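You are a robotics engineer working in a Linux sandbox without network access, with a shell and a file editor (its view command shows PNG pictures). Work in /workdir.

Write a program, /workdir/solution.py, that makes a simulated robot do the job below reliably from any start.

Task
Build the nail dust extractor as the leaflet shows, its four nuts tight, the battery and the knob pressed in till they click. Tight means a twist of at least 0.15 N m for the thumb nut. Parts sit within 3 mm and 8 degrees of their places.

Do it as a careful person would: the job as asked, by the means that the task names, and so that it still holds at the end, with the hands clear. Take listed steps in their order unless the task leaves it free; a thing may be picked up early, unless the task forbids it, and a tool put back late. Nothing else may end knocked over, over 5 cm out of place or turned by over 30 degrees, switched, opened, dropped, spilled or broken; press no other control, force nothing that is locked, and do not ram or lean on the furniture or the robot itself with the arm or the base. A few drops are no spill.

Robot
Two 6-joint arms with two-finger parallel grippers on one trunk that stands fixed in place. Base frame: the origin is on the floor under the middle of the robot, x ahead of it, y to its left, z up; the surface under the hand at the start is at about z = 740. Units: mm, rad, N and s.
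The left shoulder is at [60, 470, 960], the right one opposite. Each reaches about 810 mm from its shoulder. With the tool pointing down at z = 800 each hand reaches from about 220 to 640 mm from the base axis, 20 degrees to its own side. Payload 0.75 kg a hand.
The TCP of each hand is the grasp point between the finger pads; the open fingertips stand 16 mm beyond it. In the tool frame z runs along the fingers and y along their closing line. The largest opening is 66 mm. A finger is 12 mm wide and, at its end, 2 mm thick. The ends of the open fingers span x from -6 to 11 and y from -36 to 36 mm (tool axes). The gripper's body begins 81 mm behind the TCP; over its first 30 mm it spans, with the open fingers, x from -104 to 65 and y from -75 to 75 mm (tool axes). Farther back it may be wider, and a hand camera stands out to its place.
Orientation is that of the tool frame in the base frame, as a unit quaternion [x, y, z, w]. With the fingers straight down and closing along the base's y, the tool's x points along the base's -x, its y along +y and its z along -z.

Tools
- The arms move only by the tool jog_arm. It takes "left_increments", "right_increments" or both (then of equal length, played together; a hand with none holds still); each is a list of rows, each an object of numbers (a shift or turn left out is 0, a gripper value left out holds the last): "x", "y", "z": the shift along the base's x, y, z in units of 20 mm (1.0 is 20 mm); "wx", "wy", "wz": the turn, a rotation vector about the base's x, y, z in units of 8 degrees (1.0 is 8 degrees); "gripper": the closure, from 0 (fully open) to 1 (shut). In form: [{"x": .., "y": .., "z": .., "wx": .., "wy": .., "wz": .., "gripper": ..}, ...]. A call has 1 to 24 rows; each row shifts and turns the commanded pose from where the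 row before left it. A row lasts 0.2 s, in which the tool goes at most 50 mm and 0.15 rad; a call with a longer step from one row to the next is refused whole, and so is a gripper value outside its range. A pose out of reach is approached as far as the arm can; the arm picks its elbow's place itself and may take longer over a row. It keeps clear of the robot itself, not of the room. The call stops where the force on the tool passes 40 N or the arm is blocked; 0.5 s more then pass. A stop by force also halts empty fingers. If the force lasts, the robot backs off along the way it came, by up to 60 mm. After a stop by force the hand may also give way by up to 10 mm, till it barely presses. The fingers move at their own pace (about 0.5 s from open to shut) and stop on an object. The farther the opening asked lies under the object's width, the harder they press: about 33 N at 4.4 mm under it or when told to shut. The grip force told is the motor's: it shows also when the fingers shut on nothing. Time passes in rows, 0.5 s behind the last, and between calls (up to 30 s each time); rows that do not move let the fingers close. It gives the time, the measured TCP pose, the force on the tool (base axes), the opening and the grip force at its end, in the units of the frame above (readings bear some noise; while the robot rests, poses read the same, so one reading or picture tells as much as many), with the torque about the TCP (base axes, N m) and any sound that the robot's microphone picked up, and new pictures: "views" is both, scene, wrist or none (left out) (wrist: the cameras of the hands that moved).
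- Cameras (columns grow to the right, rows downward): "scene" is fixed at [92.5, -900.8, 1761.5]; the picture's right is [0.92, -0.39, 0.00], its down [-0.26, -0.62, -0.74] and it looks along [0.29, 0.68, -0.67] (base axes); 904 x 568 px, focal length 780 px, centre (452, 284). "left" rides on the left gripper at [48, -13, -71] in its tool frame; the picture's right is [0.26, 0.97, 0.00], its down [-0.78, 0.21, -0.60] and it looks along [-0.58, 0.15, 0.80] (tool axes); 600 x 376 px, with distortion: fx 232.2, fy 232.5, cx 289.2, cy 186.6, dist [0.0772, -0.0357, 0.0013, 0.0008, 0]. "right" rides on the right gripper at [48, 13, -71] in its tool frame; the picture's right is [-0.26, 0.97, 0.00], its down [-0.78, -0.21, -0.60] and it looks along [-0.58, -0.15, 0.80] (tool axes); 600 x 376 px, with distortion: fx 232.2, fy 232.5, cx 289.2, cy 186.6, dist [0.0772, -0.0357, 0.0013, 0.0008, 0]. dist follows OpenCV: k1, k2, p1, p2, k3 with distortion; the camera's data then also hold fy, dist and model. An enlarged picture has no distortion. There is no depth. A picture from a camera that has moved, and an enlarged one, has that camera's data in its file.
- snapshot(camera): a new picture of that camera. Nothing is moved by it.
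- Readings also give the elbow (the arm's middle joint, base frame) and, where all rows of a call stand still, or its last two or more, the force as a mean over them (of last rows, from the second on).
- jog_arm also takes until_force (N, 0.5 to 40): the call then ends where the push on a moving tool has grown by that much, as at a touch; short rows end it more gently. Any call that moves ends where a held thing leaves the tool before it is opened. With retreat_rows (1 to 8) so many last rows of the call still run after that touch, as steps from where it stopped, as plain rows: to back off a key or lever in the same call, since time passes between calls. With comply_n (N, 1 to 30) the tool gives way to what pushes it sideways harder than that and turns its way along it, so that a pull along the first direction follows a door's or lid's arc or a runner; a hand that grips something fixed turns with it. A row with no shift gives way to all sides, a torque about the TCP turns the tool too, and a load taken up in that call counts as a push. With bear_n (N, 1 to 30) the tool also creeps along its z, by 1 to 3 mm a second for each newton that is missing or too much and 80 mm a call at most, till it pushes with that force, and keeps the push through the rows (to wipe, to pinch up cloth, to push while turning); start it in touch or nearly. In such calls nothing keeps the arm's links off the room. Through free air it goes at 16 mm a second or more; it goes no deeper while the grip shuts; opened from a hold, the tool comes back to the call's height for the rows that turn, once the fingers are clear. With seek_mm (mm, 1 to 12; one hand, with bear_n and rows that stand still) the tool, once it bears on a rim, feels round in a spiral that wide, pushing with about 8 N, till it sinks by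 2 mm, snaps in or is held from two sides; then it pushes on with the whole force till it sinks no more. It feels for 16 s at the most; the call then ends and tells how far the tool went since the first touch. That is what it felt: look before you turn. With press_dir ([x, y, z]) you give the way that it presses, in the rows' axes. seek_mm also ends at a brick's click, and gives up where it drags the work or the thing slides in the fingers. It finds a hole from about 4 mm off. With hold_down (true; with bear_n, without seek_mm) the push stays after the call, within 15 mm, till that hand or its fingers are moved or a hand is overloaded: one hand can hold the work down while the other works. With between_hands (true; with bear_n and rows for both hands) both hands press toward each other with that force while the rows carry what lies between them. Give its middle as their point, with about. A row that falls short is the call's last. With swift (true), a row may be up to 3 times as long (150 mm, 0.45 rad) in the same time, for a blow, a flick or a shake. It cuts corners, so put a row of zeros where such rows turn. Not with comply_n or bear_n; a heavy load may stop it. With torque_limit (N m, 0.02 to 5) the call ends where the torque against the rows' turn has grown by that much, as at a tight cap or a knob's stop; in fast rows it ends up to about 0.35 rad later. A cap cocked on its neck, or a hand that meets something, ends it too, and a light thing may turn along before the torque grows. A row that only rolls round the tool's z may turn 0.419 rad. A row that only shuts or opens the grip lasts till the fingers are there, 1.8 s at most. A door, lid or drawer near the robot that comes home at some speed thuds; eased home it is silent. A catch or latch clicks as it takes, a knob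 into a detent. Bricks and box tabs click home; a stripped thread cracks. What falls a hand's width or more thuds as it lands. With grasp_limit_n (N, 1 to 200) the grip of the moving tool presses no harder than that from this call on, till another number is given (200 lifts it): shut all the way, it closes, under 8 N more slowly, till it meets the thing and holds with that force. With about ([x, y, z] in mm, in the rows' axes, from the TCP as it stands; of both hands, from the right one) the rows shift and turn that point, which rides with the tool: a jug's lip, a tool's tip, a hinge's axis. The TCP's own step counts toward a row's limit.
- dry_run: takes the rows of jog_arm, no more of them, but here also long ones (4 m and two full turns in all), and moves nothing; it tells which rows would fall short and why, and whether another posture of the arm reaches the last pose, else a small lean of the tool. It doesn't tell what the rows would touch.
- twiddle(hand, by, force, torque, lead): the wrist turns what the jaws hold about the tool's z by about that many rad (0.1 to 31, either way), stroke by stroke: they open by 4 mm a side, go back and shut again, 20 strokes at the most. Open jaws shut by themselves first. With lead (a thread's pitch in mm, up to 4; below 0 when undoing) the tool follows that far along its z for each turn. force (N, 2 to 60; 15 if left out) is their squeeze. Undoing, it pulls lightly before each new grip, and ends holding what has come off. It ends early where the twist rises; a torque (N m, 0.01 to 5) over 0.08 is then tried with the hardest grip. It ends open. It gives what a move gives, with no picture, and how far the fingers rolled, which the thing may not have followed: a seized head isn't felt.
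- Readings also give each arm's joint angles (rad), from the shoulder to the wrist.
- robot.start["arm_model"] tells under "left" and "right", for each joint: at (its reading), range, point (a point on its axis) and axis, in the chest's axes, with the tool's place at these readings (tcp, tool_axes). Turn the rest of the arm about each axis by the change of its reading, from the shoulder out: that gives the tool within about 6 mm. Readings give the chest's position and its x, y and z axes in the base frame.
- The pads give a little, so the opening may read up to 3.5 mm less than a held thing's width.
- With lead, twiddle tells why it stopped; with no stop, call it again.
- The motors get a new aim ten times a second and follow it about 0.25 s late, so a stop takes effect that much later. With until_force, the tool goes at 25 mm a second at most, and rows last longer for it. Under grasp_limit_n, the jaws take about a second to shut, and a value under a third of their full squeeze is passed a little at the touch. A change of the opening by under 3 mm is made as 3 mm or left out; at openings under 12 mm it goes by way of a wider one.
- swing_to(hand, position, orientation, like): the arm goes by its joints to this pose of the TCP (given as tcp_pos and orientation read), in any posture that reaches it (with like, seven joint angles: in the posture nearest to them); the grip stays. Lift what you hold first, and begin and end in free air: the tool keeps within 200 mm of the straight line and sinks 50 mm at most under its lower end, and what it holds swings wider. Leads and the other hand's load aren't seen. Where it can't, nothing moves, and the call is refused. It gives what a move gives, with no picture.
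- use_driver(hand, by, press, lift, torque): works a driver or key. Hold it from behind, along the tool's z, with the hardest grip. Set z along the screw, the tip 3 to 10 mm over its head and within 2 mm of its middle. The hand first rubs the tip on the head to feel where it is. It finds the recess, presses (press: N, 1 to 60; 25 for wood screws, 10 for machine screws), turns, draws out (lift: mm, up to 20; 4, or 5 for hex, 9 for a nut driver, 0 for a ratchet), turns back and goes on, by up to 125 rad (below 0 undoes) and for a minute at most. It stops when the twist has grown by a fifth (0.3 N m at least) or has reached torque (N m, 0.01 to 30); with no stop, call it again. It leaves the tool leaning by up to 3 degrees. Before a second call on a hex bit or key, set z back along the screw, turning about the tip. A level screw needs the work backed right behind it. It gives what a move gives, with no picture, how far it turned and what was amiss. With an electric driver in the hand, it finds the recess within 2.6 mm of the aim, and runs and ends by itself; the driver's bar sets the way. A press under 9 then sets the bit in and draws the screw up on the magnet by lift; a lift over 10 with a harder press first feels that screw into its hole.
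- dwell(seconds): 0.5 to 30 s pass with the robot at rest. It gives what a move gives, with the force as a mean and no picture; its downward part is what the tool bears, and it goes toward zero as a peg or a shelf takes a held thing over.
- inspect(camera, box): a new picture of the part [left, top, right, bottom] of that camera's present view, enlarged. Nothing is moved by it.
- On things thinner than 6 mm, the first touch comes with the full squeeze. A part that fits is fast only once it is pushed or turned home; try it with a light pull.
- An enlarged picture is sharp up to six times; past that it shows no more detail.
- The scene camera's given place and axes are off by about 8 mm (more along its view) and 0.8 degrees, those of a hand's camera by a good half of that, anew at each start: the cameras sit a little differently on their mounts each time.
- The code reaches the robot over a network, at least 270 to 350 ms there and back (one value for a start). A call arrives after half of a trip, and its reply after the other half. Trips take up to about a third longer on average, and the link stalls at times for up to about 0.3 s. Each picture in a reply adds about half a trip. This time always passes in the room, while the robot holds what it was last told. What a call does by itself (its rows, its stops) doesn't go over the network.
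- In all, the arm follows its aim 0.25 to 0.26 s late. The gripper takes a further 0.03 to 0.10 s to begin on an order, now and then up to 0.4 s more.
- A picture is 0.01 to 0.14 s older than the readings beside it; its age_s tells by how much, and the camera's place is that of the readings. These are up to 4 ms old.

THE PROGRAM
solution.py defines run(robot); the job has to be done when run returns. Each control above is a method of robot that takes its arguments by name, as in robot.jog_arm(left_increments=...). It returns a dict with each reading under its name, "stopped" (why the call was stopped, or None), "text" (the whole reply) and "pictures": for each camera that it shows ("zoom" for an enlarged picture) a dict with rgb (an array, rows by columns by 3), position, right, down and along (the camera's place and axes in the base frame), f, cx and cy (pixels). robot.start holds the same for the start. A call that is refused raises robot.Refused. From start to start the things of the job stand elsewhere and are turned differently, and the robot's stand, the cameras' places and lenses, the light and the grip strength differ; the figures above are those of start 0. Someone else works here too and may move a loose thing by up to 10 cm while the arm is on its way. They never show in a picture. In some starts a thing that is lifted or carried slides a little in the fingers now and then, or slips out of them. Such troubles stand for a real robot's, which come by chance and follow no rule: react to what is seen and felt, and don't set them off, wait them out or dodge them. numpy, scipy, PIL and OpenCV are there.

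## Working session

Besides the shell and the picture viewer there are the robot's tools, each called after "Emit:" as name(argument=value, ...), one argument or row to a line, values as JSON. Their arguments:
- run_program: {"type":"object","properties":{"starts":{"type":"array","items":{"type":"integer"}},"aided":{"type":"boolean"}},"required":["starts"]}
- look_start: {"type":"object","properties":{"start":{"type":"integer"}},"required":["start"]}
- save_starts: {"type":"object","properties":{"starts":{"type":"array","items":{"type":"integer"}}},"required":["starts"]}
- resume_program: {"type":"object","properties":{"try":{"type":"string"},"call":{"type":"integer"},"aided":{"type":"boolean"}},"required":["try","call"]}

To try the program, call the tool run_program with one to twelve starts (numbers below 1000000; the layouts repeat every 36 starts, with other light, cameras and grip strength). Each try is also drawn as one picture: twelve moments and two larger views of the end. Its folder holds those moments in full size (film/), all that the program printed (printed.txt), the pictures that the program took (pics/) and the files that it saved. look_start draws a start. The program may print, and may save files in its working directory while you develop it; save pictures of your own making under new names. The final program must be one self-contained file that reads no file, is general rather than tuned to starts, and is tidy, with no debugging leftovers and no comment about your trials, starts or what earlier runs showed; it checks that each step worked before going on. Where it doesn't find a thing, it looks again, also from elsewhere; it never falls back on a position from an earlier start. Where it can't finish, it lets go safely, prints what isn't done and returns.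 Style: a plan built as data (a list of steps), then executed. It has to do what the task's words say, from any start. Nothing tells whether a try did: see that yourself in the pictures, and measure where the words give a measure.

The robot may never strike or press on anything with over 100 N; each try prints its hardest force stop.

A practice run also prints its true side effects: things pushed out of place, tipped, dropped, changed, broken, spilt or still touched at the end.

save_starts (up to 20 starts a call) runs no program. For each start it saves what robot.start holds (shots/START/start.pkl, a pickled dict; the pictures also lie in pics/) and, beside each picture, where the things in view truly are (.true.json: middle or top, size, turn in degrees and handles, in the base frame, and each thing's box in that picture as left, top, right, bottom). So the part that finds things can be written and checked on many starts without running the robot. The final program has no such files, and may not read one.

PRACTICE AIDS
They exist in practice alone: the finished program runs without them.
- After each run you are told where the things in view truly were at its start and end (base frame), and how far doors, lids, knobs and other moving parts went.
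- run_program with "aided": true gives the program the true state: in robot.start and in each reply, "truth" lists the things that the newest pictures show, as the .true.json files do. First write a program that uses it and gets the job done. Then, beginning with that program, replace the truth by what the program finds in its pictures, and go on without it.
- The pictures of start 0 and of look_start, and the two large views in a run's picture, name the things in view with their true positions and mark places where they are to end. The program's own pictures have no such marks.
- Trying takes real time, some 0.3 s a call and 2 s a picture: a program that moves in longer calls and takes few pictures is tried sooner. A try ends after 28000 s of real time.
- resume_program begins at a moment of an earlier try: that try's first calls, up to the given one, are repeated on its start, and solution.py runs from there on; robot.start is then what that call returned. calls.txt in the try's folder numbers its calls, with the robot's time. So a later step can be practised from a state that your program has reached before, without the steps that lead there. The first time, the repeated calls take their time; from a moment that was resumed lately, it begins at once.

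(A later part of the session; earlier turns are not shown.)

```bash
cd /workdir && cat src/h_finder.py src/j_worker.py
```

```text
def around(middle, half):
    return np.array([middle + half * np.array([x, y, 0]) for x in (-1, 1) for y in (-1, 1)])


def stride_of(views, kind, place):
    """The size in pixels of the smallest detail worth fitting."""
    scale = min(view.focal[0] / view.depth(place[:3, 3]) for view in views)
    return float(np.clip(scale * kind.shape.step / 3.5, 1, 2.5))


def evidence(fit, kind):
    """Grows with the length of the edges that the pictures bear out, and shrinks with that of the others."""
    return (fit.support - 0.45 * fit.count) * kind.shape.step


def refit(views, kind, guess, doubt, blurs=Fit.NEAR):
    return Fit(views, kind.shape, guess, doubt, blurs, stride=stride_of(views, kind, guess))


def rivals_at(view, spot, kinds, reach):
    """The best fits near a spot of these kinds of parts, in the ways that they may lie, each with its kind."""
    rivals = []
    for kind in kinds:
        places = grid(spot - 7 * UP, reach, reach, kind.shape.step * 1.5)
        for stance in sorted(kind.stances + kind.leanings, key=lambda stance: not is_level(stance)):
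            if not is_level(stance) and any(fit.quality > 0.72 and is_level(fit.pose) for fit, other in rivals if other is kind):
                break
            span = 2 * np.pi / ((kind.turns or 99) if is_level(stance) else 1)
            doubt = spread([3, 3, 5], [1.5, 1.5, 8] if is_level(stance) and not kind.turns else [6, 6, 8])
            guesses = search([view], kind.shape, places, np.arange(0, span, 0.13 if kind.turns else 0.26), 4, 3, stance)
            fits = [refit([view], kind, guess, doubt, Fit.WIDE) for _, guess in guesses]
            rivals += [(fit, kind) for fit in sorted(fits, key=lambda fit: -evidence(fit, kind))[:2] if fit.quality > 0.38]
    return sorted(rivals, key=lambda rival: -evidence(*rival))[:8]


def settled(views, kind, guess):
    """The fit to several views; a level one, unless a tilted one is clearly better."""
    fit = refit(views, kind, guess, spread([4, 4, 6], 8), Fit.WIDE)
    middle, upright = carry(fit.pose, kind.middle), fit.pose[:3, np.abs(fit.pose[2, :3]).argmax()]
    if not kind.turns and abs(fit.pose[2, 2]) < 0.7:
        level = flat(middle, heading(fit.pose[:3, 2])) @ pose(axes=kind.stances[1][:3, :3]) @ pose(-kind.middle)
    else:
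        level = nudged(fit.pose, np.r_[0, 0, 0, np.cross(upright * np.sign(upright[2]), UP)], middle)
    level = refit(views, kind, level, spread(3, [0.05, 0.05, 5]))
    fit = level if level.support > 0.96 * fit.support else fit
    singles = [refit([view], kind, fit.pose, spread(0.4, 0.2), Fit.FINE) for view in views]
    fit.support, fit.count = sum(single.support for single in singles), sum(single.count for single in singles)
    return fit


def verdict(views, rivals):
    """The rival that the views bear out best. A part is taken to stand upright unless they clearly tell otherwise."""
    def weight(rival):
        return evidence(*rival) * (1.0 if is_upright(rival[0].pose) else 0.85)
    return max(((settled(views, kind, fit.pose), kind) for fit, kind in rivals), key=weight)


class Finder:
    """Finds the parts on the table."""
    GOOD = 0.52

    def __init__(self, bench):
        self.bench = bench

    def missing(self, kind):
        return KIT[kind] - sum(thing.kind is kind for thing in self.bench.things)

    def unexplained(self, eye, spot, kind):
        """Where a part lies that shows in line with a spot on the table; None if what is known explains it."""
        bench = self.bench
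        ray = spot + np.outer(np.arange(108, -1, -3), (eye - spot) / (eye - spot)[2])
        blocked = np.flatnonzero(bench.room(ray, MATS, 4) < 3)
        spot = ray[max(0, blocked[0] - 2)] if len(blocked) else spot
        if any(np.linalg.norm((thing.middle - spot) * [1, 1, 0.3]) < thing.kind.radius + 8
               for thing in bench.things if kind.colour and thing.kind.colour == kind.colour):
            return None
        return spot if (np.abs(spot - bench.middle - [35, -20, 0])[:2] < [310, 600]).all() else None

    def colour_clues(self, views, colour):
        clues = []
        for view in views:
            for name, pixel, area in view.patches():
                spot = view.on_level(pixel, TABLE + 12)
                if name == colour and PATCH_AREAS[name][0] < area < PATCH_AREAS[name][1]:
                    clues.append((area * min(1, (380 / np.linalg.norm(spot - view.eye)) ** 6), view.eye, spot[0]))
        spots, weights = np.reshape([clue[2] for clue in clues], (-1, 3)), np.array([clue[0] for clue in clues])
        for _, eye, spot in clues:
            near = np.linalg.norm(spots - spot, axis=1) < 0.4 * np.sqrt(PATCH_AREAS[colour][1])
            yield weights[near].sum(), eye, weights[near] @ spots[near] / weights[near].sum()

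    def edge_clues(self, views, kind):
        free = grid(self.bench.middle + [0, -20, 10], 200, 560, 9)
        free = free[self.bench.room(free, MATS, 15, 0) > 14]
        for view in views:
            spots = free[view.shows(free) & (np.linalg.norm(free - view.eye, axis=1) < 430)]
            if len(spots):
                score, place = search([view], kind.shape, spots, np.radians(np.arange(0, 180, 10)), 1, 3)[0]
                yield score, view.eye, place[:3, 3] + 4 * UP

    def examine(self, spot, kinds):
        """Looks at a spot from two sides; gives the part of these kinds that lies there, if any."""
        radius = max(kind.radius for kind in kinds)
        first, arm = self.close_up(spot, radius, 18 + 0.45 * radius)
        rivals = rivals_at(first, spot, kinds, 10 + 0.45 * radius)
        if not rivals:
            return None
        fit, kind = rivals[0]
        second, _ = self.close_up(carry(fit.pose, kind.middle), kind.radius, 22, [first.eye], [arm])
        fit, kind = verdict([first, second], rivals)
        return Thing(kind, fit.pose) if fit.quality > self.GOOD else None

    def close_up(self, spot, radius, margin, unlike=(), arms=None):
        arm, tool = self.bench.vantage(spot, 165 + 1.9 * radius, unlike, arms)
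        self.bench.travel(arm, tool)
        return arm.zoom(around(spot, radius + margin)), arm

    def gather(self, views, kinds, height):
        """Follows up what these views show of the missing parts, up to a height above the table."""
        for kind in kinds:
            if not self.missing(kind):
                continue
            clues = self.colour_clues(views, kind.colour) if kind.colour else self.edge_clues(views, kind)
            tried = []
            for _, eye, spot in sorted(clues, key=lambda clue: -clue[0]):
                if not self.missing(kind) or len(tried) >= KIT[kind] + 6:
                    break
                spot = self.unexplained(eye, spot, kind)
                if spot is not None and spot[2] < TABLE + height and all(
                        np.linalg.norm(spot - other) > 8 + 0.4 * kind.radius for other in tried):
                    tried.append(spot)
                    self.follow_up(spot, kind)

    def follow_up(self, spot, kind):
        kinds = [other for other in KIT if other is kind or kind.colour and other.colour == kind.colour and self.missing(other)]
        try:
            thing = self.examine(spot, kinds)
        except Stopped:
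            raise
        except Trouble:
            return
        if thing and self.bench.room(thing.middle[None], MATS, ground=0).min() > 2:
            self.bench.things.append(thing)

    def survey(self):
        """The first look over the table."""
        bench = self.bench
        views = list(sweep(bench, work_space(bench, 15), 50))
        bench.props.update(find_props(bench, views))
        spots = work_space(bench, 15)
        for view in views:
            spots = spots[~(shows_well(view, spots) & bench.in_sight(view.eye, spots, MATS))]
        self.gather([*views, *sweep(bench, spots, 25)], KIT, 15)
        for _ in range(2):
            self.search(KIT, bench.middle, 700, 15)

    def search(self, kinds, near, reach, height):
        """Looks for the missing parts of these kinds within reach of a place."""
        if any(self.missing(kind) for kind in kinds):
            spots = work_space(self.bench, height)
            spots = spots[np.linalg.norm((spots - near)[:, :2], axis=1) < reach]
            self.gather(list(sweep(self.bench, spots, len(spots) // 80)), kinds, height)


# ---------------------------------------------------------------- handling

class Worker:
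    """Takes parts up and puts them down."""

    def __init__(self, robot):
        self.bench = Bench(robot)
        self.finder = Finder(self.bench)
        self.shunned, self.lost, self.held = [], {}, None

    @property
    def planner(self):
        return Planner(self.bench, self.shunned)

    def lose(self, thing, why=""):
        """Notes that it is no longer known where a part is."""
        self.bench.things.remove(thing)
        self.lost[thing.kind] = thing
        for arm in self.bench.arms:
            arm.load = None if arm.load is thing else arm.load
        return Trouble("the %s %s" % (thing.kind.name, why))

    def find_again(self, kind):
        """Looks for a lost part under the place where it last was, then around that, and then everywhere."""
        bench, thing = self.bench, self.lost.pop(kind, None)
        if thing and self.finder.missing(kind):
            spot = bench.landing(thing)
            self.finder.follow_up(spot, kind)
            self.finder.search([kind], spot, 150, 110)
        for _ in range(2):
            if not bench.loose(kind):
                self.finder.search([kind], bench.middle, 700, 110)

    def among_parts(self, view, but=None):
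        """The view with the fitted parts and the hand's load known to stand in its way, but for one part."""
        things = [thing for thing in self.bench.things if thing.seated and thing is not but]
        view = view.behind((solid, thing.pose) for thing in things for solid in thing.kind.shape.solids)
        return view.behind((solid, view.tool @ view.grip) for solid in view.load.kind.shape.solids) if view.load not in (None, but) else view

    def close_view(self, arm, thing, place, margin):
        kind = thing.kind
        view = arm.zoom(carry(place, kind.middle + (kind.corners - kind.middle) * (1 + margin / kind.radius)), 2)
        return self.among_parts(view, thing).behind((solid, self.bench.housing) for solid in HOUSING.solids)

    def check_place(self, arm, thing):
        """Makes sure from above that a part still lies where it did, and tells its place more exactly."""
        view = self.close_view(arm, thing, thing.pose, 10)
        tilt = 0.3 if thing.kind.radius < 15 else 1
        doubt = spread([2, 2, 0.8], [tilt, tilt, 2])
        fit = refit([view], thing.kind, thing.pose, doubt, Fit.WIDE)
        if fit.quality < 0.65:
            fit = max((refit([view], thing.kind, shifted(thing.pose, 3 * shift), doubt, Fit.WIDE) for shift in [UP, -UP, *compass(6)]),
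                      key=lambda fit: fit.support)
        if fit.quality < 0.5:
            raise self.lose(thing, "isn't where it was")
        thing.pose = fit.pose

    def check_hold(self, arm):
        """Makes sure by the fingers' gap that a part is still in the hand."""
        arm.load.pose = arm.tool @ arm.grip
        if arm.gap < arm.width - 5:
            raise self.lose(arm.load, "has left the hand")

    def check_load(self, arm):
        """Finds out how a part sits in the hand, as it may have slid or swung between the fingers; tells how clearly."""
        self.check_hold(arm)
        kind = arm.load.kind
        view = self.close_view(arm, arm.load, arm.load.pose, 10)
        view.tinted = kind is not SPACER
        guess, doubt = view.tool @ arm.grip, spread([1.2, 1.2, 0.7], 1.5)
        fit = refit([view], kind, guess, doubt)
        slips = [nudged(guess, np.r_[-drop * UP, swing * view.tool[:3, 1]], carry(view.tool, FINGERTIP - 4 * UP))
                 for drop, swing in itertools.product((0, 3, 6), (0, -0.15, 0.15))]
        slid = max((refit([view], kind, slip, doubt * 3, Fit.WIDE) for slip in slips), key=lambda fit: fit.support)
        fit = slid if slid.support > 1.15 * fit.support else fit
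        if fit.quality < 0.42:
            raise Trouble("the %s doesn't sit right in the hand" % kind.name)
        arm.grip, arm.load.pose = inverse(view.tool) @ fit.pose, fit.pose
        return fit.quality

    def take(self, how):
        arm, thing = how.arm, how.thing
        arm.open_to(how.opening)
        self.bench.travel(arm, raised(thing.pose @ how.grip, 40))
        self.check_place(arm, thing)
        tool = thing.pose @ how.grip
        self.shunned.append(tool)
        arm.descend(tool, 1.0)
        arm.open_to(0, grasp_limit_n=thing.kind.squeeze)
        if not how.width - 5 < arm.gap < how.span + 2.5:
            raise self.lose(thing, "isn't between the fingers")
        arm.load, arm.width, self.held = thing, how.width, (thing.pose, tool)
        arm.grip = shifted(inverse(how.grip), (inverse(arm.tool) @ tool)[:3, 3] * [1, 0, 1])
        arm.rise(40)
        self.check_hold(arm)

    def let_go(self, arm, rise, play=6):
        arm.relieve()
        arm.load.pose = arm.tool @ arm.grip
        arm.open_to(max(arm.width, arm.gap) + play)
        arm.load = None
        arm.rise(rise)

    def set_down(self, arm, place, tool):
        """Puts what a hand holds down by touch, about at this place and with the hand turned so."""
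        skin = arm.load.kind.skin
        tool = raised(tool, carry(place, skin)[:, 2].min() - carry(tool @ arm.grip, skin)[:, 2].min())
        self.bench.travel(arm, raised(tool, 40))
        self.check_hold(arm)
        arm.slide(raised(tool, 14), 10)
        arm.correct(0.85)
        arm.sink(tool[2, 3] - 6, 2.5, 3)
        self.let_go(arm, 40)

    def relay(self, how):
        """Puts a part down on its way, and sees how it has come to lie."""
        thing = how.thing
        self.set_down(how.arm, how.goal, how.goal @ how.grip)
        self.lose(thing)
        self.find_again(thing.kind)

    def clear_hands(self):
        """Gets the hands into free air, and puts back what they hold."""
        for arm in self.bench.arms:
            if arm.load:
                with contextlib.suppress(Trouble):
                    self.check_hold(arm)
            if arm not in self.bench.away:
                if not arm.load and arm.reading("grasp_force") > 2:
                    arm.open_to(arm.gap + 10)
                arm.rise(40)
            if arm.load:
                thing = arm.load
                self.set_down(arm, *self.held)
                self.lose(thing)

    def housing_from(self, arm):
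        """The housing's pose as it shows from here, unless the hand's load hides too much of it."""
        fit = Fit([self.among_parts(arm.look())], HOUSING, self.bench.housing, spread([1.5, 1.5, 0.5], [0.1, 0.1, 0.4]), Fit.FINE)
        if fit.count < 80:
            return self.bench.housing
        if fit.quality < 0.35:
            raise Trouble("the housing isn't where it was")
        return fit.pose

    def locate_housing(self):
        """Looks where the housing now stands."""
        bench, eyes = self.bench, []
        for _ in range(3):
            arm, tool = bench.vantage(carry(bench.housing, HOUSING_MIDDLE + 95 * UP), 250, eyes)
            bench.travel(arm, tool)
            view, doubt = arm.look(), spread([4, 4, 0.7], [0.15, 0.15, 2])
            fit = Fit([self.among_parts(view)], HOUSING, bench.housing, doubt)
            if fit.quality < 0.6:
                yaws = yaw_of(bench.housing) + np.radians(np.arange(-42, 43, 3))
                guesses = search([view], HOUSING, grid(bench.housing[:3, 3], 120, 120, 6), yaws, 6)
                fit = max([fit] + [Fit([view], HOUSING, guess, doubt) for _, guess in guesses], key=lambda fit: fit.support)
            if fit.quality > 0.42:
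                if np.abs(carry(fit.pose, HOUSING_CORNERS) - carry(bench.housing, HOUSING_CORNERS))[:, :2].max() > 0.8:
                    bench.move_housing(fit.pose)
                return
            eyes.append(view.eye)
        raise Trouble("the housing isn't to be seen")

    def set_aside(self, thing, spot, distance):
        how = self.planner.aside(thing, spot, distance)
        if not how:
            raise Trouble("the %s can't be got out of the way" % thing.kind.name)
        self.take(how)
        self.relay(how)

    def shift_housing(self, steps):
        """Draws the open housing nearer, if these steps need that."""
        bench = self.bench
        shift, others = housing_shift(bench, steps)
        if not shift.any():
            return
        for thing in others:
            self.set_aside(thing, carry(bench.housing, HOUSING_MIDDLE) + shift, 190)
        arm, tool, thickness = self.planner.wall_grip(shift)
        arm.open_to(thickness + 12)
        bench.travel(arm, raised(tool, 30))
        arm.descend(tool, 1.5)
        arm.open_to(0, grasp_limit_n=30)
        if abs(arm.gap - thickness + 0.5) > 2.7:
            raise Trouble("the housing's wall isn't between the fingers")
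        arm.drag(shift)
        bench.move_housing(shifted(bench.housing, shift))
        arm.open_to(thickness + 12)
        arm.rise(30)
        self.locate_housing()
```

```bash
cd /workdir && cat src/i_planner.py
```

```text
# ---------------------------------------------------------------- grips

LEANS = np.radians(np.arange(-40, 51, 5))
TURN_STEP = 0.13


def pinch(turn, middle, tip):
    """The tool pose, turned so, in which the pads cross the upright through the origin at one height, with their tips at another."""
    return shifted(turn, middle * UP - carry(turn, FINGERTIP + UP * (middle - tip) / turn[2, 2]))


def upright_grip(kind, turn, gap=0.0):
    tip = kind.lowest + 5 * abs(turn[2, 0]) + gap / 2 * abs(turn[2, 1])
    return pinch(turn, max(tip + 1.5, (kind.lowest + kind.highest) / 2), tip)


def low_grip(height, depth, turn, gap=0.0):
    """The tips reach so deep below the middle of something this high, as far as the table lets them."""
    tip = max(height / 2 + depth * turn[2, 2], 1.2 + 5 * abs(turn[2, 0]) + gap / 2 * abs(turn[2, 1]))
    return pinch(turn, max(tip + 1, height / 2), tip)


def square_grips(kind, extent, sides, upright):
    """Grips that hold a part as it lies: tool pose, width held, room needed between the fingers, and cost."""
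    for (yaw, width, length), lean in itertools.product(sides, LEANS):
        turn = hand_pose((0, 0, 0), yaw, lean)
        for grip, cost in [(upright_grip(kind, turn), 0)] if upright else [(low_grip(extent[2], 3.5, turn), 0),
                                                                           (low_grip(extent[2], 1, turn), 0.6)]:
            for offset in (0, 22, -22, 44, -44):
                if not offset or abs(offset) < length / 2 - 17:
                    yield shifted(grip, carry(flat((0, 0, 0), yaw), [offset, 0, 0])), width, width, cost + abs(offset) / 45


def skew_grips(kind, extent, sides):
    """Grips that meet a block askew. They reach farther, but are good only for bringing it nearer."""
    for (yaw, width, length), lean, skew, roll in itertools.product(sides, LEANS[::2], np.arange(-3, 4) * 0.17, np.arange(-3, 4) * 0.12):
        span = (width / np.cos(skew) + (14 + 18 * abs(np.tan(lean))) * abs(np.tan(skew))) / np.cos(roll)
        grip = low_grip(extent[2], 5, hand_pose((0, 0, 0), yaw + skew, lean) @ pose(axes=spin([roll, 0, 0])), span + 7)
        if (skew or roll) and span < 59 and carry(grip, FINGERTIP)[2] + width / 2 * abs(grip[2, 1]) < extent[2] - 4:
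            for offset in (0, 20 - length / 2, length / 2 - 20):
                yield (shifted(grip, carry(flat((0, 0, 0), yaw), [offset, 0, 0])), width, span,
                       1 + 3 * abs(skew) + 5 * abs(roll) + abs(offset) / 60)


@functools.lru_cache(64)
def grips_for(kind, extent, upright, skew):
    if kind.handle and upright:
        sides = [(yaw, kind.width, 0) for yaw in np.arange(24) * np.pi / 12]
    elif upright:
        sides = [(yaw, kind.width, min(extent[0], 83 if kind is FRAME else 200)) for yaw in (0, np.pi)]
    else:
        sides = [(i * np.pi / 2, extent[1 - i % 2], extent[i % 2]) for i in range(4)
                 if extent[1 - i % 2] < 50 and (kind.turns or i % 2 == 0)]
    rows = list(square_grips(kind, extent, sides, upright))
    if skew and kind.turns and max(extent[1:]) < 50:
        rows += skew_grips(kind, extent, sides)
    return [np.array(column) for column in zip(*rows)] or [np.zeros((0, 4, 4)), *np.zeros((3, 0))]


class Grips:
    """The tool poses in a part's frame by which it can be taken as it lies."""

    def __init__(self, kind, place, skew=False):
        axis = np.abs(place[2, :3]).argmax()
        up, along = np.eye(3)[axis] * np.sign(place[2, axis]), np.eye(3)[2 if axis == 0 else 0]
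        if not kind.turns and not is_level(place):
            up, along = place[2, :3], unit(UP - place[2, 2] * place[2, :3])
        axes = np.column_stack([along, np.cross(up, along), up])
        extent = tuple(round(kind.extent(direction), 1) for direction in axes.T)
        poses, self.widths, self.spans, self.costs = grips_for(kind, extent, bool(up[2] > 0.99), skew)
        self.poses = pose(kind.middle - up * extent[2] / 2, axes) @ poses

    def only(self, chosen):
        grips = copy.copy(self)
        grips.__dict__ = {name: values[chosen] for name, values in vars(self).items()}
        return grips


def stances_near(kind, place):
    """The stances that one carry can give a part that lies so, and that don't take it farther from upright.

    Each comes with the poses, in the part's frame there, from which it falls into that stance when it is let go.
    """
    tilt = tilt_of(place)
    for stance in kind.stances:
        if tilt - 2.2 < tilt_of(stance) < min(tilt + 0.7, 2.2):
            releases = [np.eye(4)] if abs(tilt_of(stance) - tilt) < 0.38 else [inverse(stance) @ raised(stance, 2)]
            if kind.leanings and is_upright(stance) and not is_upright(place):
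                releases = [raised(kind.leanings[0], 1.5)]
                releases += [releases[0] @ pose(2 * kind.middle, spin([0, np.pi, 0]))] * kind.reversible
            yield stance, releases


def strain(arm, tools, rise):
    """How awkward each of these tool poses is for an arm; infinite where it plainly can't take them.

    The arm is least exact when it is stretched out, and when the hand is in line with the forearm.
    """
    fingers = tools[..., :3, 2]
    wrists = tools[..., :3, 3] - arm.chain.LINKS[5, 2] * fingers - arm.chain.shoulder
    stretch, out = np.linalg.norm(wrists, axis=-1), np.linalg.norm(wrists[..., :2], axis=-1)
    outwards = (tools[..., :2, :3] * (wrists[..., :2] / out[..., None])[..., None]).sum(-2)
    slope = np.arctan2(wrists[..., 2], out) - np.arccos(np.minimum(stretch / 606, 1))
    bend = np.arccos(np.clip(outwards[..., 2] * np.cos(slope) + fingers[..., 2] * np.sin(slope), -1, 1))
    lean = np.arccos(np.clip(-fingers[..., 2], -1, 1))
    cost = 2.5 * lean ** 2 + 0.8 * lean + 0.25 * (1 + outwards[..., 0])
    for excess in (lean - 0.7) / 0.12, (stretch - 560) / 45, (stretch - 585) / 10, (0.62 - bend) / 0.18:
        cost += np.maximum(excess, 0) ** 2
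    stretch = np.maximum(stretch, np.linalg.norm(wrists + rise * UP, axis=-1))
    return np.where((stretch < 600) & (lean < 0.92) & (bend > 0.2) & (np.abs(tools[..., 2, 1]) < 0.4), cost, np.inf)


def cheapest(costs):
    """The indices of the finite costs, the lowest first."""
    return zip(*np.unravel_index(np.argsort(costs, axis=None)[:np.isfinite(costs).sum()], costs.shape))


class Carry:
    """One way to take a part somewhere. If that isn't its last carry, stop is the pose that it comes to rest in."""

    def __init__(self, thing, arm, grips, index, opening, goal, cost):
        self.thing, self.arm, self.opening, self.goal, self.cost = thing, arm, opening, goal, cost
        self.grip, self.width, self.span = grips.poses[index], grips.widths[index], grips.spans[index]
        self.stop = None


class Planner:
    """Chooses arms, grips, and places to put a part down on its way."""
    REGRIP = 1.5

    def __init__(self, bench, shunned=()):
        """shunned: tool poses at which a grip has failed."""
        self.bench, self.shunned = bench, shunned
        self.known = {}

    def crowding(self, arm, tool, gap, rise, but):
        """The cost of how little room the hand has as it comes down to a pose from so far above; infinite if too little."""
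        key = (arm.side, gap, rise, (tool.round(2) + 0.0).tobytes())
            reached = all(arm.posture(raised(tool, height)) is not None for height in (0, rise, -12))
            self.known[key] = self.tightness(tool, gap, but) if reached else np.inf

    def tightness(self, tool, gap, but):
        skin, least = hand_skin(gap), 7
        points, need = carry(tool, skin), np.clip(0.07 * (16 - skin[:, 2]) - 3, -3, 8)
        if (points[:, 2] - TABLE < need + 8 * (skin[:, 2] < -20)).any():
            return np.inf
        for height in (0, 8, 20, 40):
            room = self.bench.room(points + height * UP, but, 12, -100)
            if (room < np.maximum(need + 2, 1.0)).any():
                return np.inf
            least = min(least, room.min()) if height else least
        return (7 - least) / 4

    def opening(self, arm, tool, span, thing):
        """The cost of how little room the fingers have to come down on a part, and how far to open them."""
        wide, narrow = min(span + 13, 66), min(span + 7, 66)
        cost = self.crowding(arm, tool, wide, 40, [thing])
        return (cost, wide) if cost < 0.3 else min((cost, wide), (0.3 + self.crowding(arm, tool, narrow, 40, [thing]), narrow))

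    def take_costs(self, grips, place):
        """For each arm, the cost of taking a part that lies so by each grip."""
        tools = place @ grips.poses
        costs = np.array([0.6 * strain(arm, tools, 40) + 0.1 * (arm in self.bench.away) for arm in self.bench.arms]) + grips.costs
        for tool in self.shunned:
            costs += 1.5 * (np.linalg.norm(tools[:, :3, 3] - tool[:3, 3], axis=1) < 30) * (tools[:, :3, 1] @ tool[:3, 1]) ** 4
        return costs

    def lying(self, thing):
        """A part's pose, but no lower than what it lies on."""
        foot = thing.middle[2] - thing.kind.extent(thing.pose[2, :3]) / 2
        return raised(thing.pose, np.clip(self.bench.support(thing.middle, 0) - foot, 0, 4) * is_level(thing.pose))

    def takes(self, thing, grips, count):
        """The cost for each arm of so many of the easiest grips; the others cost infinitely much."""
        place = self.lying(thing)
        costs = self.take_costs(grips, place)
        kept = np.full(costs.shape, np.inf)
        for a, grip in cheapest(costs):
            kept[a, grip] = costs[a, grip] + self.opening(self.bench.arms[a], place @ grips.poses[grip], grips.spans[grip], thing)[0]
            if np.isfinite(kept).sum() == count:
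                break
        return kept

    def direct(self, thing, place, grips, goals, rise, play):
        """The easiest carry from a place to one of the goals, where the fingers open by play; None if there is none."""
        puts, best = np.array(goals)[:, None] @ grips.poses, None
        costs = self.take_costs(grips, place)[:, None] + [strain(arm, puts, rise) for arm in self.bench.arms]
        for a, goal, grip in cheapest(costs):
            arm, cost, limit = self.bench.arms[a], costs[a, goal, grip], best.cost - 0.2 if best else np.inf
            if cost > limit:
                break
            crowding, opening = self.opening(arm, place @ grips.poses[grip], grips.spans[grip], thing)
            if cost + crowding < limit:
                cost += crowding + self.crowding(arm, puts[goal, grip], grips.spans[grip] + play, rise, [thing])
                best = Carry(thing, arm, grips, grip, opening, goals[goal], cost) if cost < limit else best
        return best

    def resting_places(self, thing, stance):
        """For each free spot, the poses in which a part can lie there in this stance."""
        bench, half = self.bench, np.abs(stance[:3, :3]) @ thing.kind.size / 2
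        floor = grid([*bench.middle[:2], TABLE], 320, 480, 4)
        free = [(bench.room(floor + level * UP, [thing], 8) > 5.5) & (floor[:, 0] > bench.middle[0] - 180) for level in (6, 14, 22, 30)]
        outline = np.array(list(itertools.product(*(np.linspace(-h, h, int(h / 3) + 2) for h in np.maximum(half[:2], 14)), [0])))
        turns = np.array([flat((0, 0, 0), yaw) for yaw in np.arange(24) * np.pi / 12])
        outlines = outline @ turns[:, :3, :3].transpose(0, 2, 1) - floor[0]
        for spot in grid([*bench.middle[:2], 0], 175, 350, 25):
            spot[2] = bench.support(spot, 2 * half[:2].min())
            level, cells = int(spot[2] - TABLE) // 8, np.rint((outlines + spot) / 4).astype(int) @ [1, 161, 0]
            clear = (free[level][cells] & free[level + 1][cells]).all(1)
            if clear.any():
                yield pose(spot) @ turns[clear] @ stance

    def stops(self, thing, grips, takes, goals, rise, play):
        """Places to put a part down, each with a lower bound of its route's cost and the pose to let go in."""
        arms, kind = self.bench.arms, thing.kind
        for stance, releases in stances_near(kind, thing.pose):
            onward, any_yaw = Grips(kind, stance), not kind.turns and is_upright(stance)
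            puts = np.array(goals[:1] if any_yaw else goals)[:, None] @ onward.poses
            costs, ends = np.array([strain(arm, puts, rise) for arm in arms]), np.full((2, len(onward.poses)), np.inf)
            totals = ((a, grip, costs[a, goal, grip] + onward.costs[grip]
                       + self.crowding(arms[a], puts[goal, grip], onward.spans[grip] + play, rise, [thing]))
                      for a, goal, grip in cheapest(costs))
            for a, grip, total in itertools.islice((row for row in totals if row[2] < np.inf), 100):
                ends[a, grip] = min(ends[a, grip], total)
            tools, ends = onward.poses[np.isfinite(ends).any(0)], ends[:, np.isfinite(ends).any(0)]
            for places in self.resting_places(thing, stance) if ends.size else ():
                second = (np.array([0.6 * strain(arm, places[:, None] @ tools, 40) for arm in arms]) + ends[:, None]).min((0, 2))
                for release in releases:
                    first = np.array([strain(arm, (places @ release)[:, None] @ grips.poses, 40) for arm in arms]) + takes[:, None]
                    costs = self.REGRIP + 0.6 * first.min((0, 2)) + (second.min() if any_yaw else second)
                    yield from ((costs[i], places[i], places[i] @ release) for i in np.argsort(costs)[:2])

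    def route(self, thing, goals, rise, play):
        """The first carry of the easiest way to one of the goals, with at most one stop; None if there is none."""
        start = self.lying(thing)
        best = self.direct(thing, start, Grips(thing.kind, start), goals, rise, play)
        if best and best.cost < self.REGRIP + 0.8:
            return best
        grips = Grips(thing.kind, start, skew=True)
        takes = self.takes(thing, grips, 240)
        grips, takes = grips.only(np.isfinite(takes).any(0)), takes[:, np.isfinite(takes).any(0)]
        stops = sorted(self.stops(thing, grips, takes, goals, rise, play), key=lambda stop: stop[0]) if takes.size else []
        for bound, place, release in stops[:120]:
            if bound + 0.2 > (best.cost if best else 50):
                break
            first = self.direct(thing, start, grips, [release], 40, 6)
            second = first and self.direct(thing, place, Grips(thing.kind, place), goals, rise, play)
            if second and (not best or self.REGRIP + 0.6 * first.cost + second.cost < best.cost):
                best, first.stop, first.cost = first, place, self.REGRIP + 0.6 * first.cost + second.cost
        return best

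    def aside(self, thing, spot=(0, 0, 0), distance=0):
        """The first carry to some place that the hands get at easily, at a distance from a spot; None if there is none."""
        def effort(places):
            return min(self.take_costs(Grips(thing.kind, place), place).min() for place in places[::6]) + abs(
                places[0, 1, 3] - self.bench.middle[1]) / 500
        spots = [places for places in self.resting_places(thing, np.eye(4))
                 if np.linalg.norm(places[0, :2, 3] - spot[:2]) > distance + thing.kind.radius]
        goals = [place for places in sorted(spots, key=effort)[:24:4] for place in places[::2]]
        how = self.route(thing, goals, 40, 6) if goals else None
        if how and how.stop is None:
            how.stop = how.goal
        return how

    def next_carry(self, things, goals, rise, play):
        """What to do first to get one of these like parts to one of the goals; None if there is nothing."""
        def cost_of(thing):
            how = self.direct(thing, self.lying(thing), Grips(thing.kind, thing.pose), goals, rise, play)
            return how.cost if how else np.inf
        for thing in sorted(things, key=cost_of):
            how = self.route(thing, goals, rise, play)
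            if not how and not (is_upright(thing.pose) and self.takes(thing, Grips(thing.kind, thing.pose), 5).min() < 0.8):
                how = self.aside(thing)
            if how:
                return how
        return None

    def stroke(self, nut):
        """The arm that best turns a nut, and its grips on the nut along one clockwise stroke."""
        options, centre = [], pose(nut.pose[:3, 3])
        for arm, lean in itertools.product(self.bench.arms, LEANS[LEANS >= 0]):
            grips = [raised(upright_grip(NUT, hand_pose((0, 0, 0), heading(nut.middle - arm.chain.shoulder), lean)), 1.5)]
            while len(grips) < 24 and all(strain(arm, centre @ grip, 12) + self.crowding(arm, centre @ grip, 36, 12, [nut]) < 5
                                          for grip in (grips[0], grips[-1])):
                grips = [flat((0, 0, 0), TURN_STEP) @ grips[0], *grips, flat((0, 0, 0), -TURN_STEP) @ grips[-1]]
            options.append((len(grips) * TURN_STEP - 2.5 * lean, arm, grips[1:-1]))
        _, arm, grips = max(options, key=lambda option: option[0])
        if len(grips) < 5:
            raise Trouble("no hand can turn the nut")
        return arm, grips

    def fingertips_at(self, point, yaws, gap, travel, but):
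        """The arm that best brings its fingertips to a point and moves them on from there, and its pose."""
        tools = np.array([hand_pose((0, 0, 0), yaw, lean) for yaw, lean in itertools.product(yaws, LEANS)])
        tools = np.array([shifted(tool, point - carry(tool, FINGERTIP + [4 * np.sign(round(-tool[2, 0], 1)), 0, 0])) for tool in tools])
        costs = np.array([strain(arm, tools, 30) + strain(arm, pose(travel) @ tools, 30) for arm in self.bench.arms])
        for a, i in cheapest(costs):
            arm = self.bench.arms[a]
            if max(self.crowding(arm, shifted(tools[i], way), gap, 30, but) for way in (0 * UP, travel * UP)) < np.inf:
                return arm, tools[i]
        raise Trouble("no fingertips get to %.0f, %.0f" % tuple(point[:2]))

    def wall_grip(self, shift):
        """The arm and the pose that best draw the housing along by a wall, in line with its middle, and that wall's thickness."""
        housing = self.bench.housing
        along = unit(shift) @ housing[:3, :3]
        axis = np.abs(along).argmax()
        wall, thickness = (105, 54) if axis == 0 and along[0] > 0 else (80 * np.sign(along[axis]), 3.7)
        point = HOUSING_MIDDLE + along * (wall - HOUSING_MIDDLE[axis]) / along[axis]
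        point[1 - axis], point[2] = np.clip(point[1 - axis], -32, 32), WALL_TOP - 10
        yaws = yaw_of(housing) + np.pi / 2 * np.array([1 - axis, 3 - axis])
        return *self.fingertips_at(carry(housing, point), yaws, thickness + 12, shift, []), thickness


def imagined(bench, shift, things):
    """A bench to think things through on, with the housing shifted and only these parts."""
    bench = copy.copy(bench)
    bench.props, bench.things = dict(bench.props), [copy.copy(thing) for thing in things]
    bench.move_housing(shifted(bench.housing, shift))
    return bench


def hindrance(bench, thing, shift=0 * UP, kinds=()):
    """How hard a part would be to take with the housing shifted, and with only these kinds of other parts around."""
    others = [other for other in bench.things if other is not thing and other.kind in kinds and not other.seated]
    bench = imagined(bench, shift, [thing, *others])
    return min(9, Planner(bench).takes(bench.things[0], Grips(thing.kind, thing.pose, skew=True), 12).min())


def dead_ends(bench, steps, shift, in_the_way):
    """For how many of these steps' large parts there would be no way to the seat, with the housing shifted."""
    bench, count = imagined(bench, shift, [thing for thing in bench.things if thing not in in_the_way or thing.kind.turns]), 0
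    for step in steps:
        things, how = bench.loose(step.kind), None
        if things and step.kind.turns:
            for _ in range(3):
                how = step.next_carry(Planner(bench))
                if not how or how.stop is None:
                    break
                how.thing.pose = how.stop
            count += not how or how.stop is not None or how.cost > 8
        for thing in [how.thing] if how else things[:1]:
            thing.pose, thing.seated = bench.housing @ step.seat, True
    return count


def housing_shift(bench, steps):
    """The move towards the robot that best frees the parts behind the housing and brings these steps' seats within reach.

    It comes with the parts that are in its way.
    """
    def gap(thing, shift):
        skin = carry(inverse(bench.housing) @ pose(-shift) @ thing.pose, thing.kind.skin)
        return np.abs(skin - HOUSING_MIDDLE)[:, :2].max(1).min() - 108

    def option(shift):
        housing = shifted(bench.housing, shift)
        in_the_way = [thing for thing in near if gap(thing, shift) < min(35, gap(thing, 0 * UP) - 8)]
        efforts = [step.effort(bench, housing) for step in steps]
        efforts += [hindrance(bench, thing, shift, kinds[kinds.index(thing.kind):]) for thing in near
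                    if thing.middle[0] > bench.middle[0] and thing.kind in kinds]
        cost = shift.any() + np.linalg.norm(shift) / 60 + sum(0.5 + (thing.kind.radius / 35) ** 3 for thing in in_the_way)
        return cost + np.maximum(np.subtract(efforts, 2), 0).sum(), shift, in_the_way

    def has_room(shift):
        foot = carry(bench.housing, grid(HOUSING_MIDDLE + 3 * UP, 108, 108, 6)) + shift
        return foot[:, 0].mean() > bench.middle[0] - 102 and bench.room(foot, ["housing", *bench.things], 8, 0).min() > 5

    kinds = [step.kind for step in steps]
    near = [thing for thing in bench.things if not thing.seated and gap(thing, 0 * UP) < 140]
    options, best = [option(0 * UP)], (np.inf,)
    if options[0][0] < 1.4 and not dead_ends(bench, steps, *options[0][1:]):
        return options[0][1:]
    for length in range(25, 101, 15):
        options += sorted(map(option, filter(has_room, length * compass(30)[13:18])), key=lambda option: option[0])[:1]
    for _, shift, in_the_way in sorted(options, key=lambda option: option[0]):
        best = min(best, (dead_ends(bench, steps, shift, in_the_way), shift, in_the_way), key=lambda option: option[0])
        if not best[0]:
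            break
    return best[1:]
```

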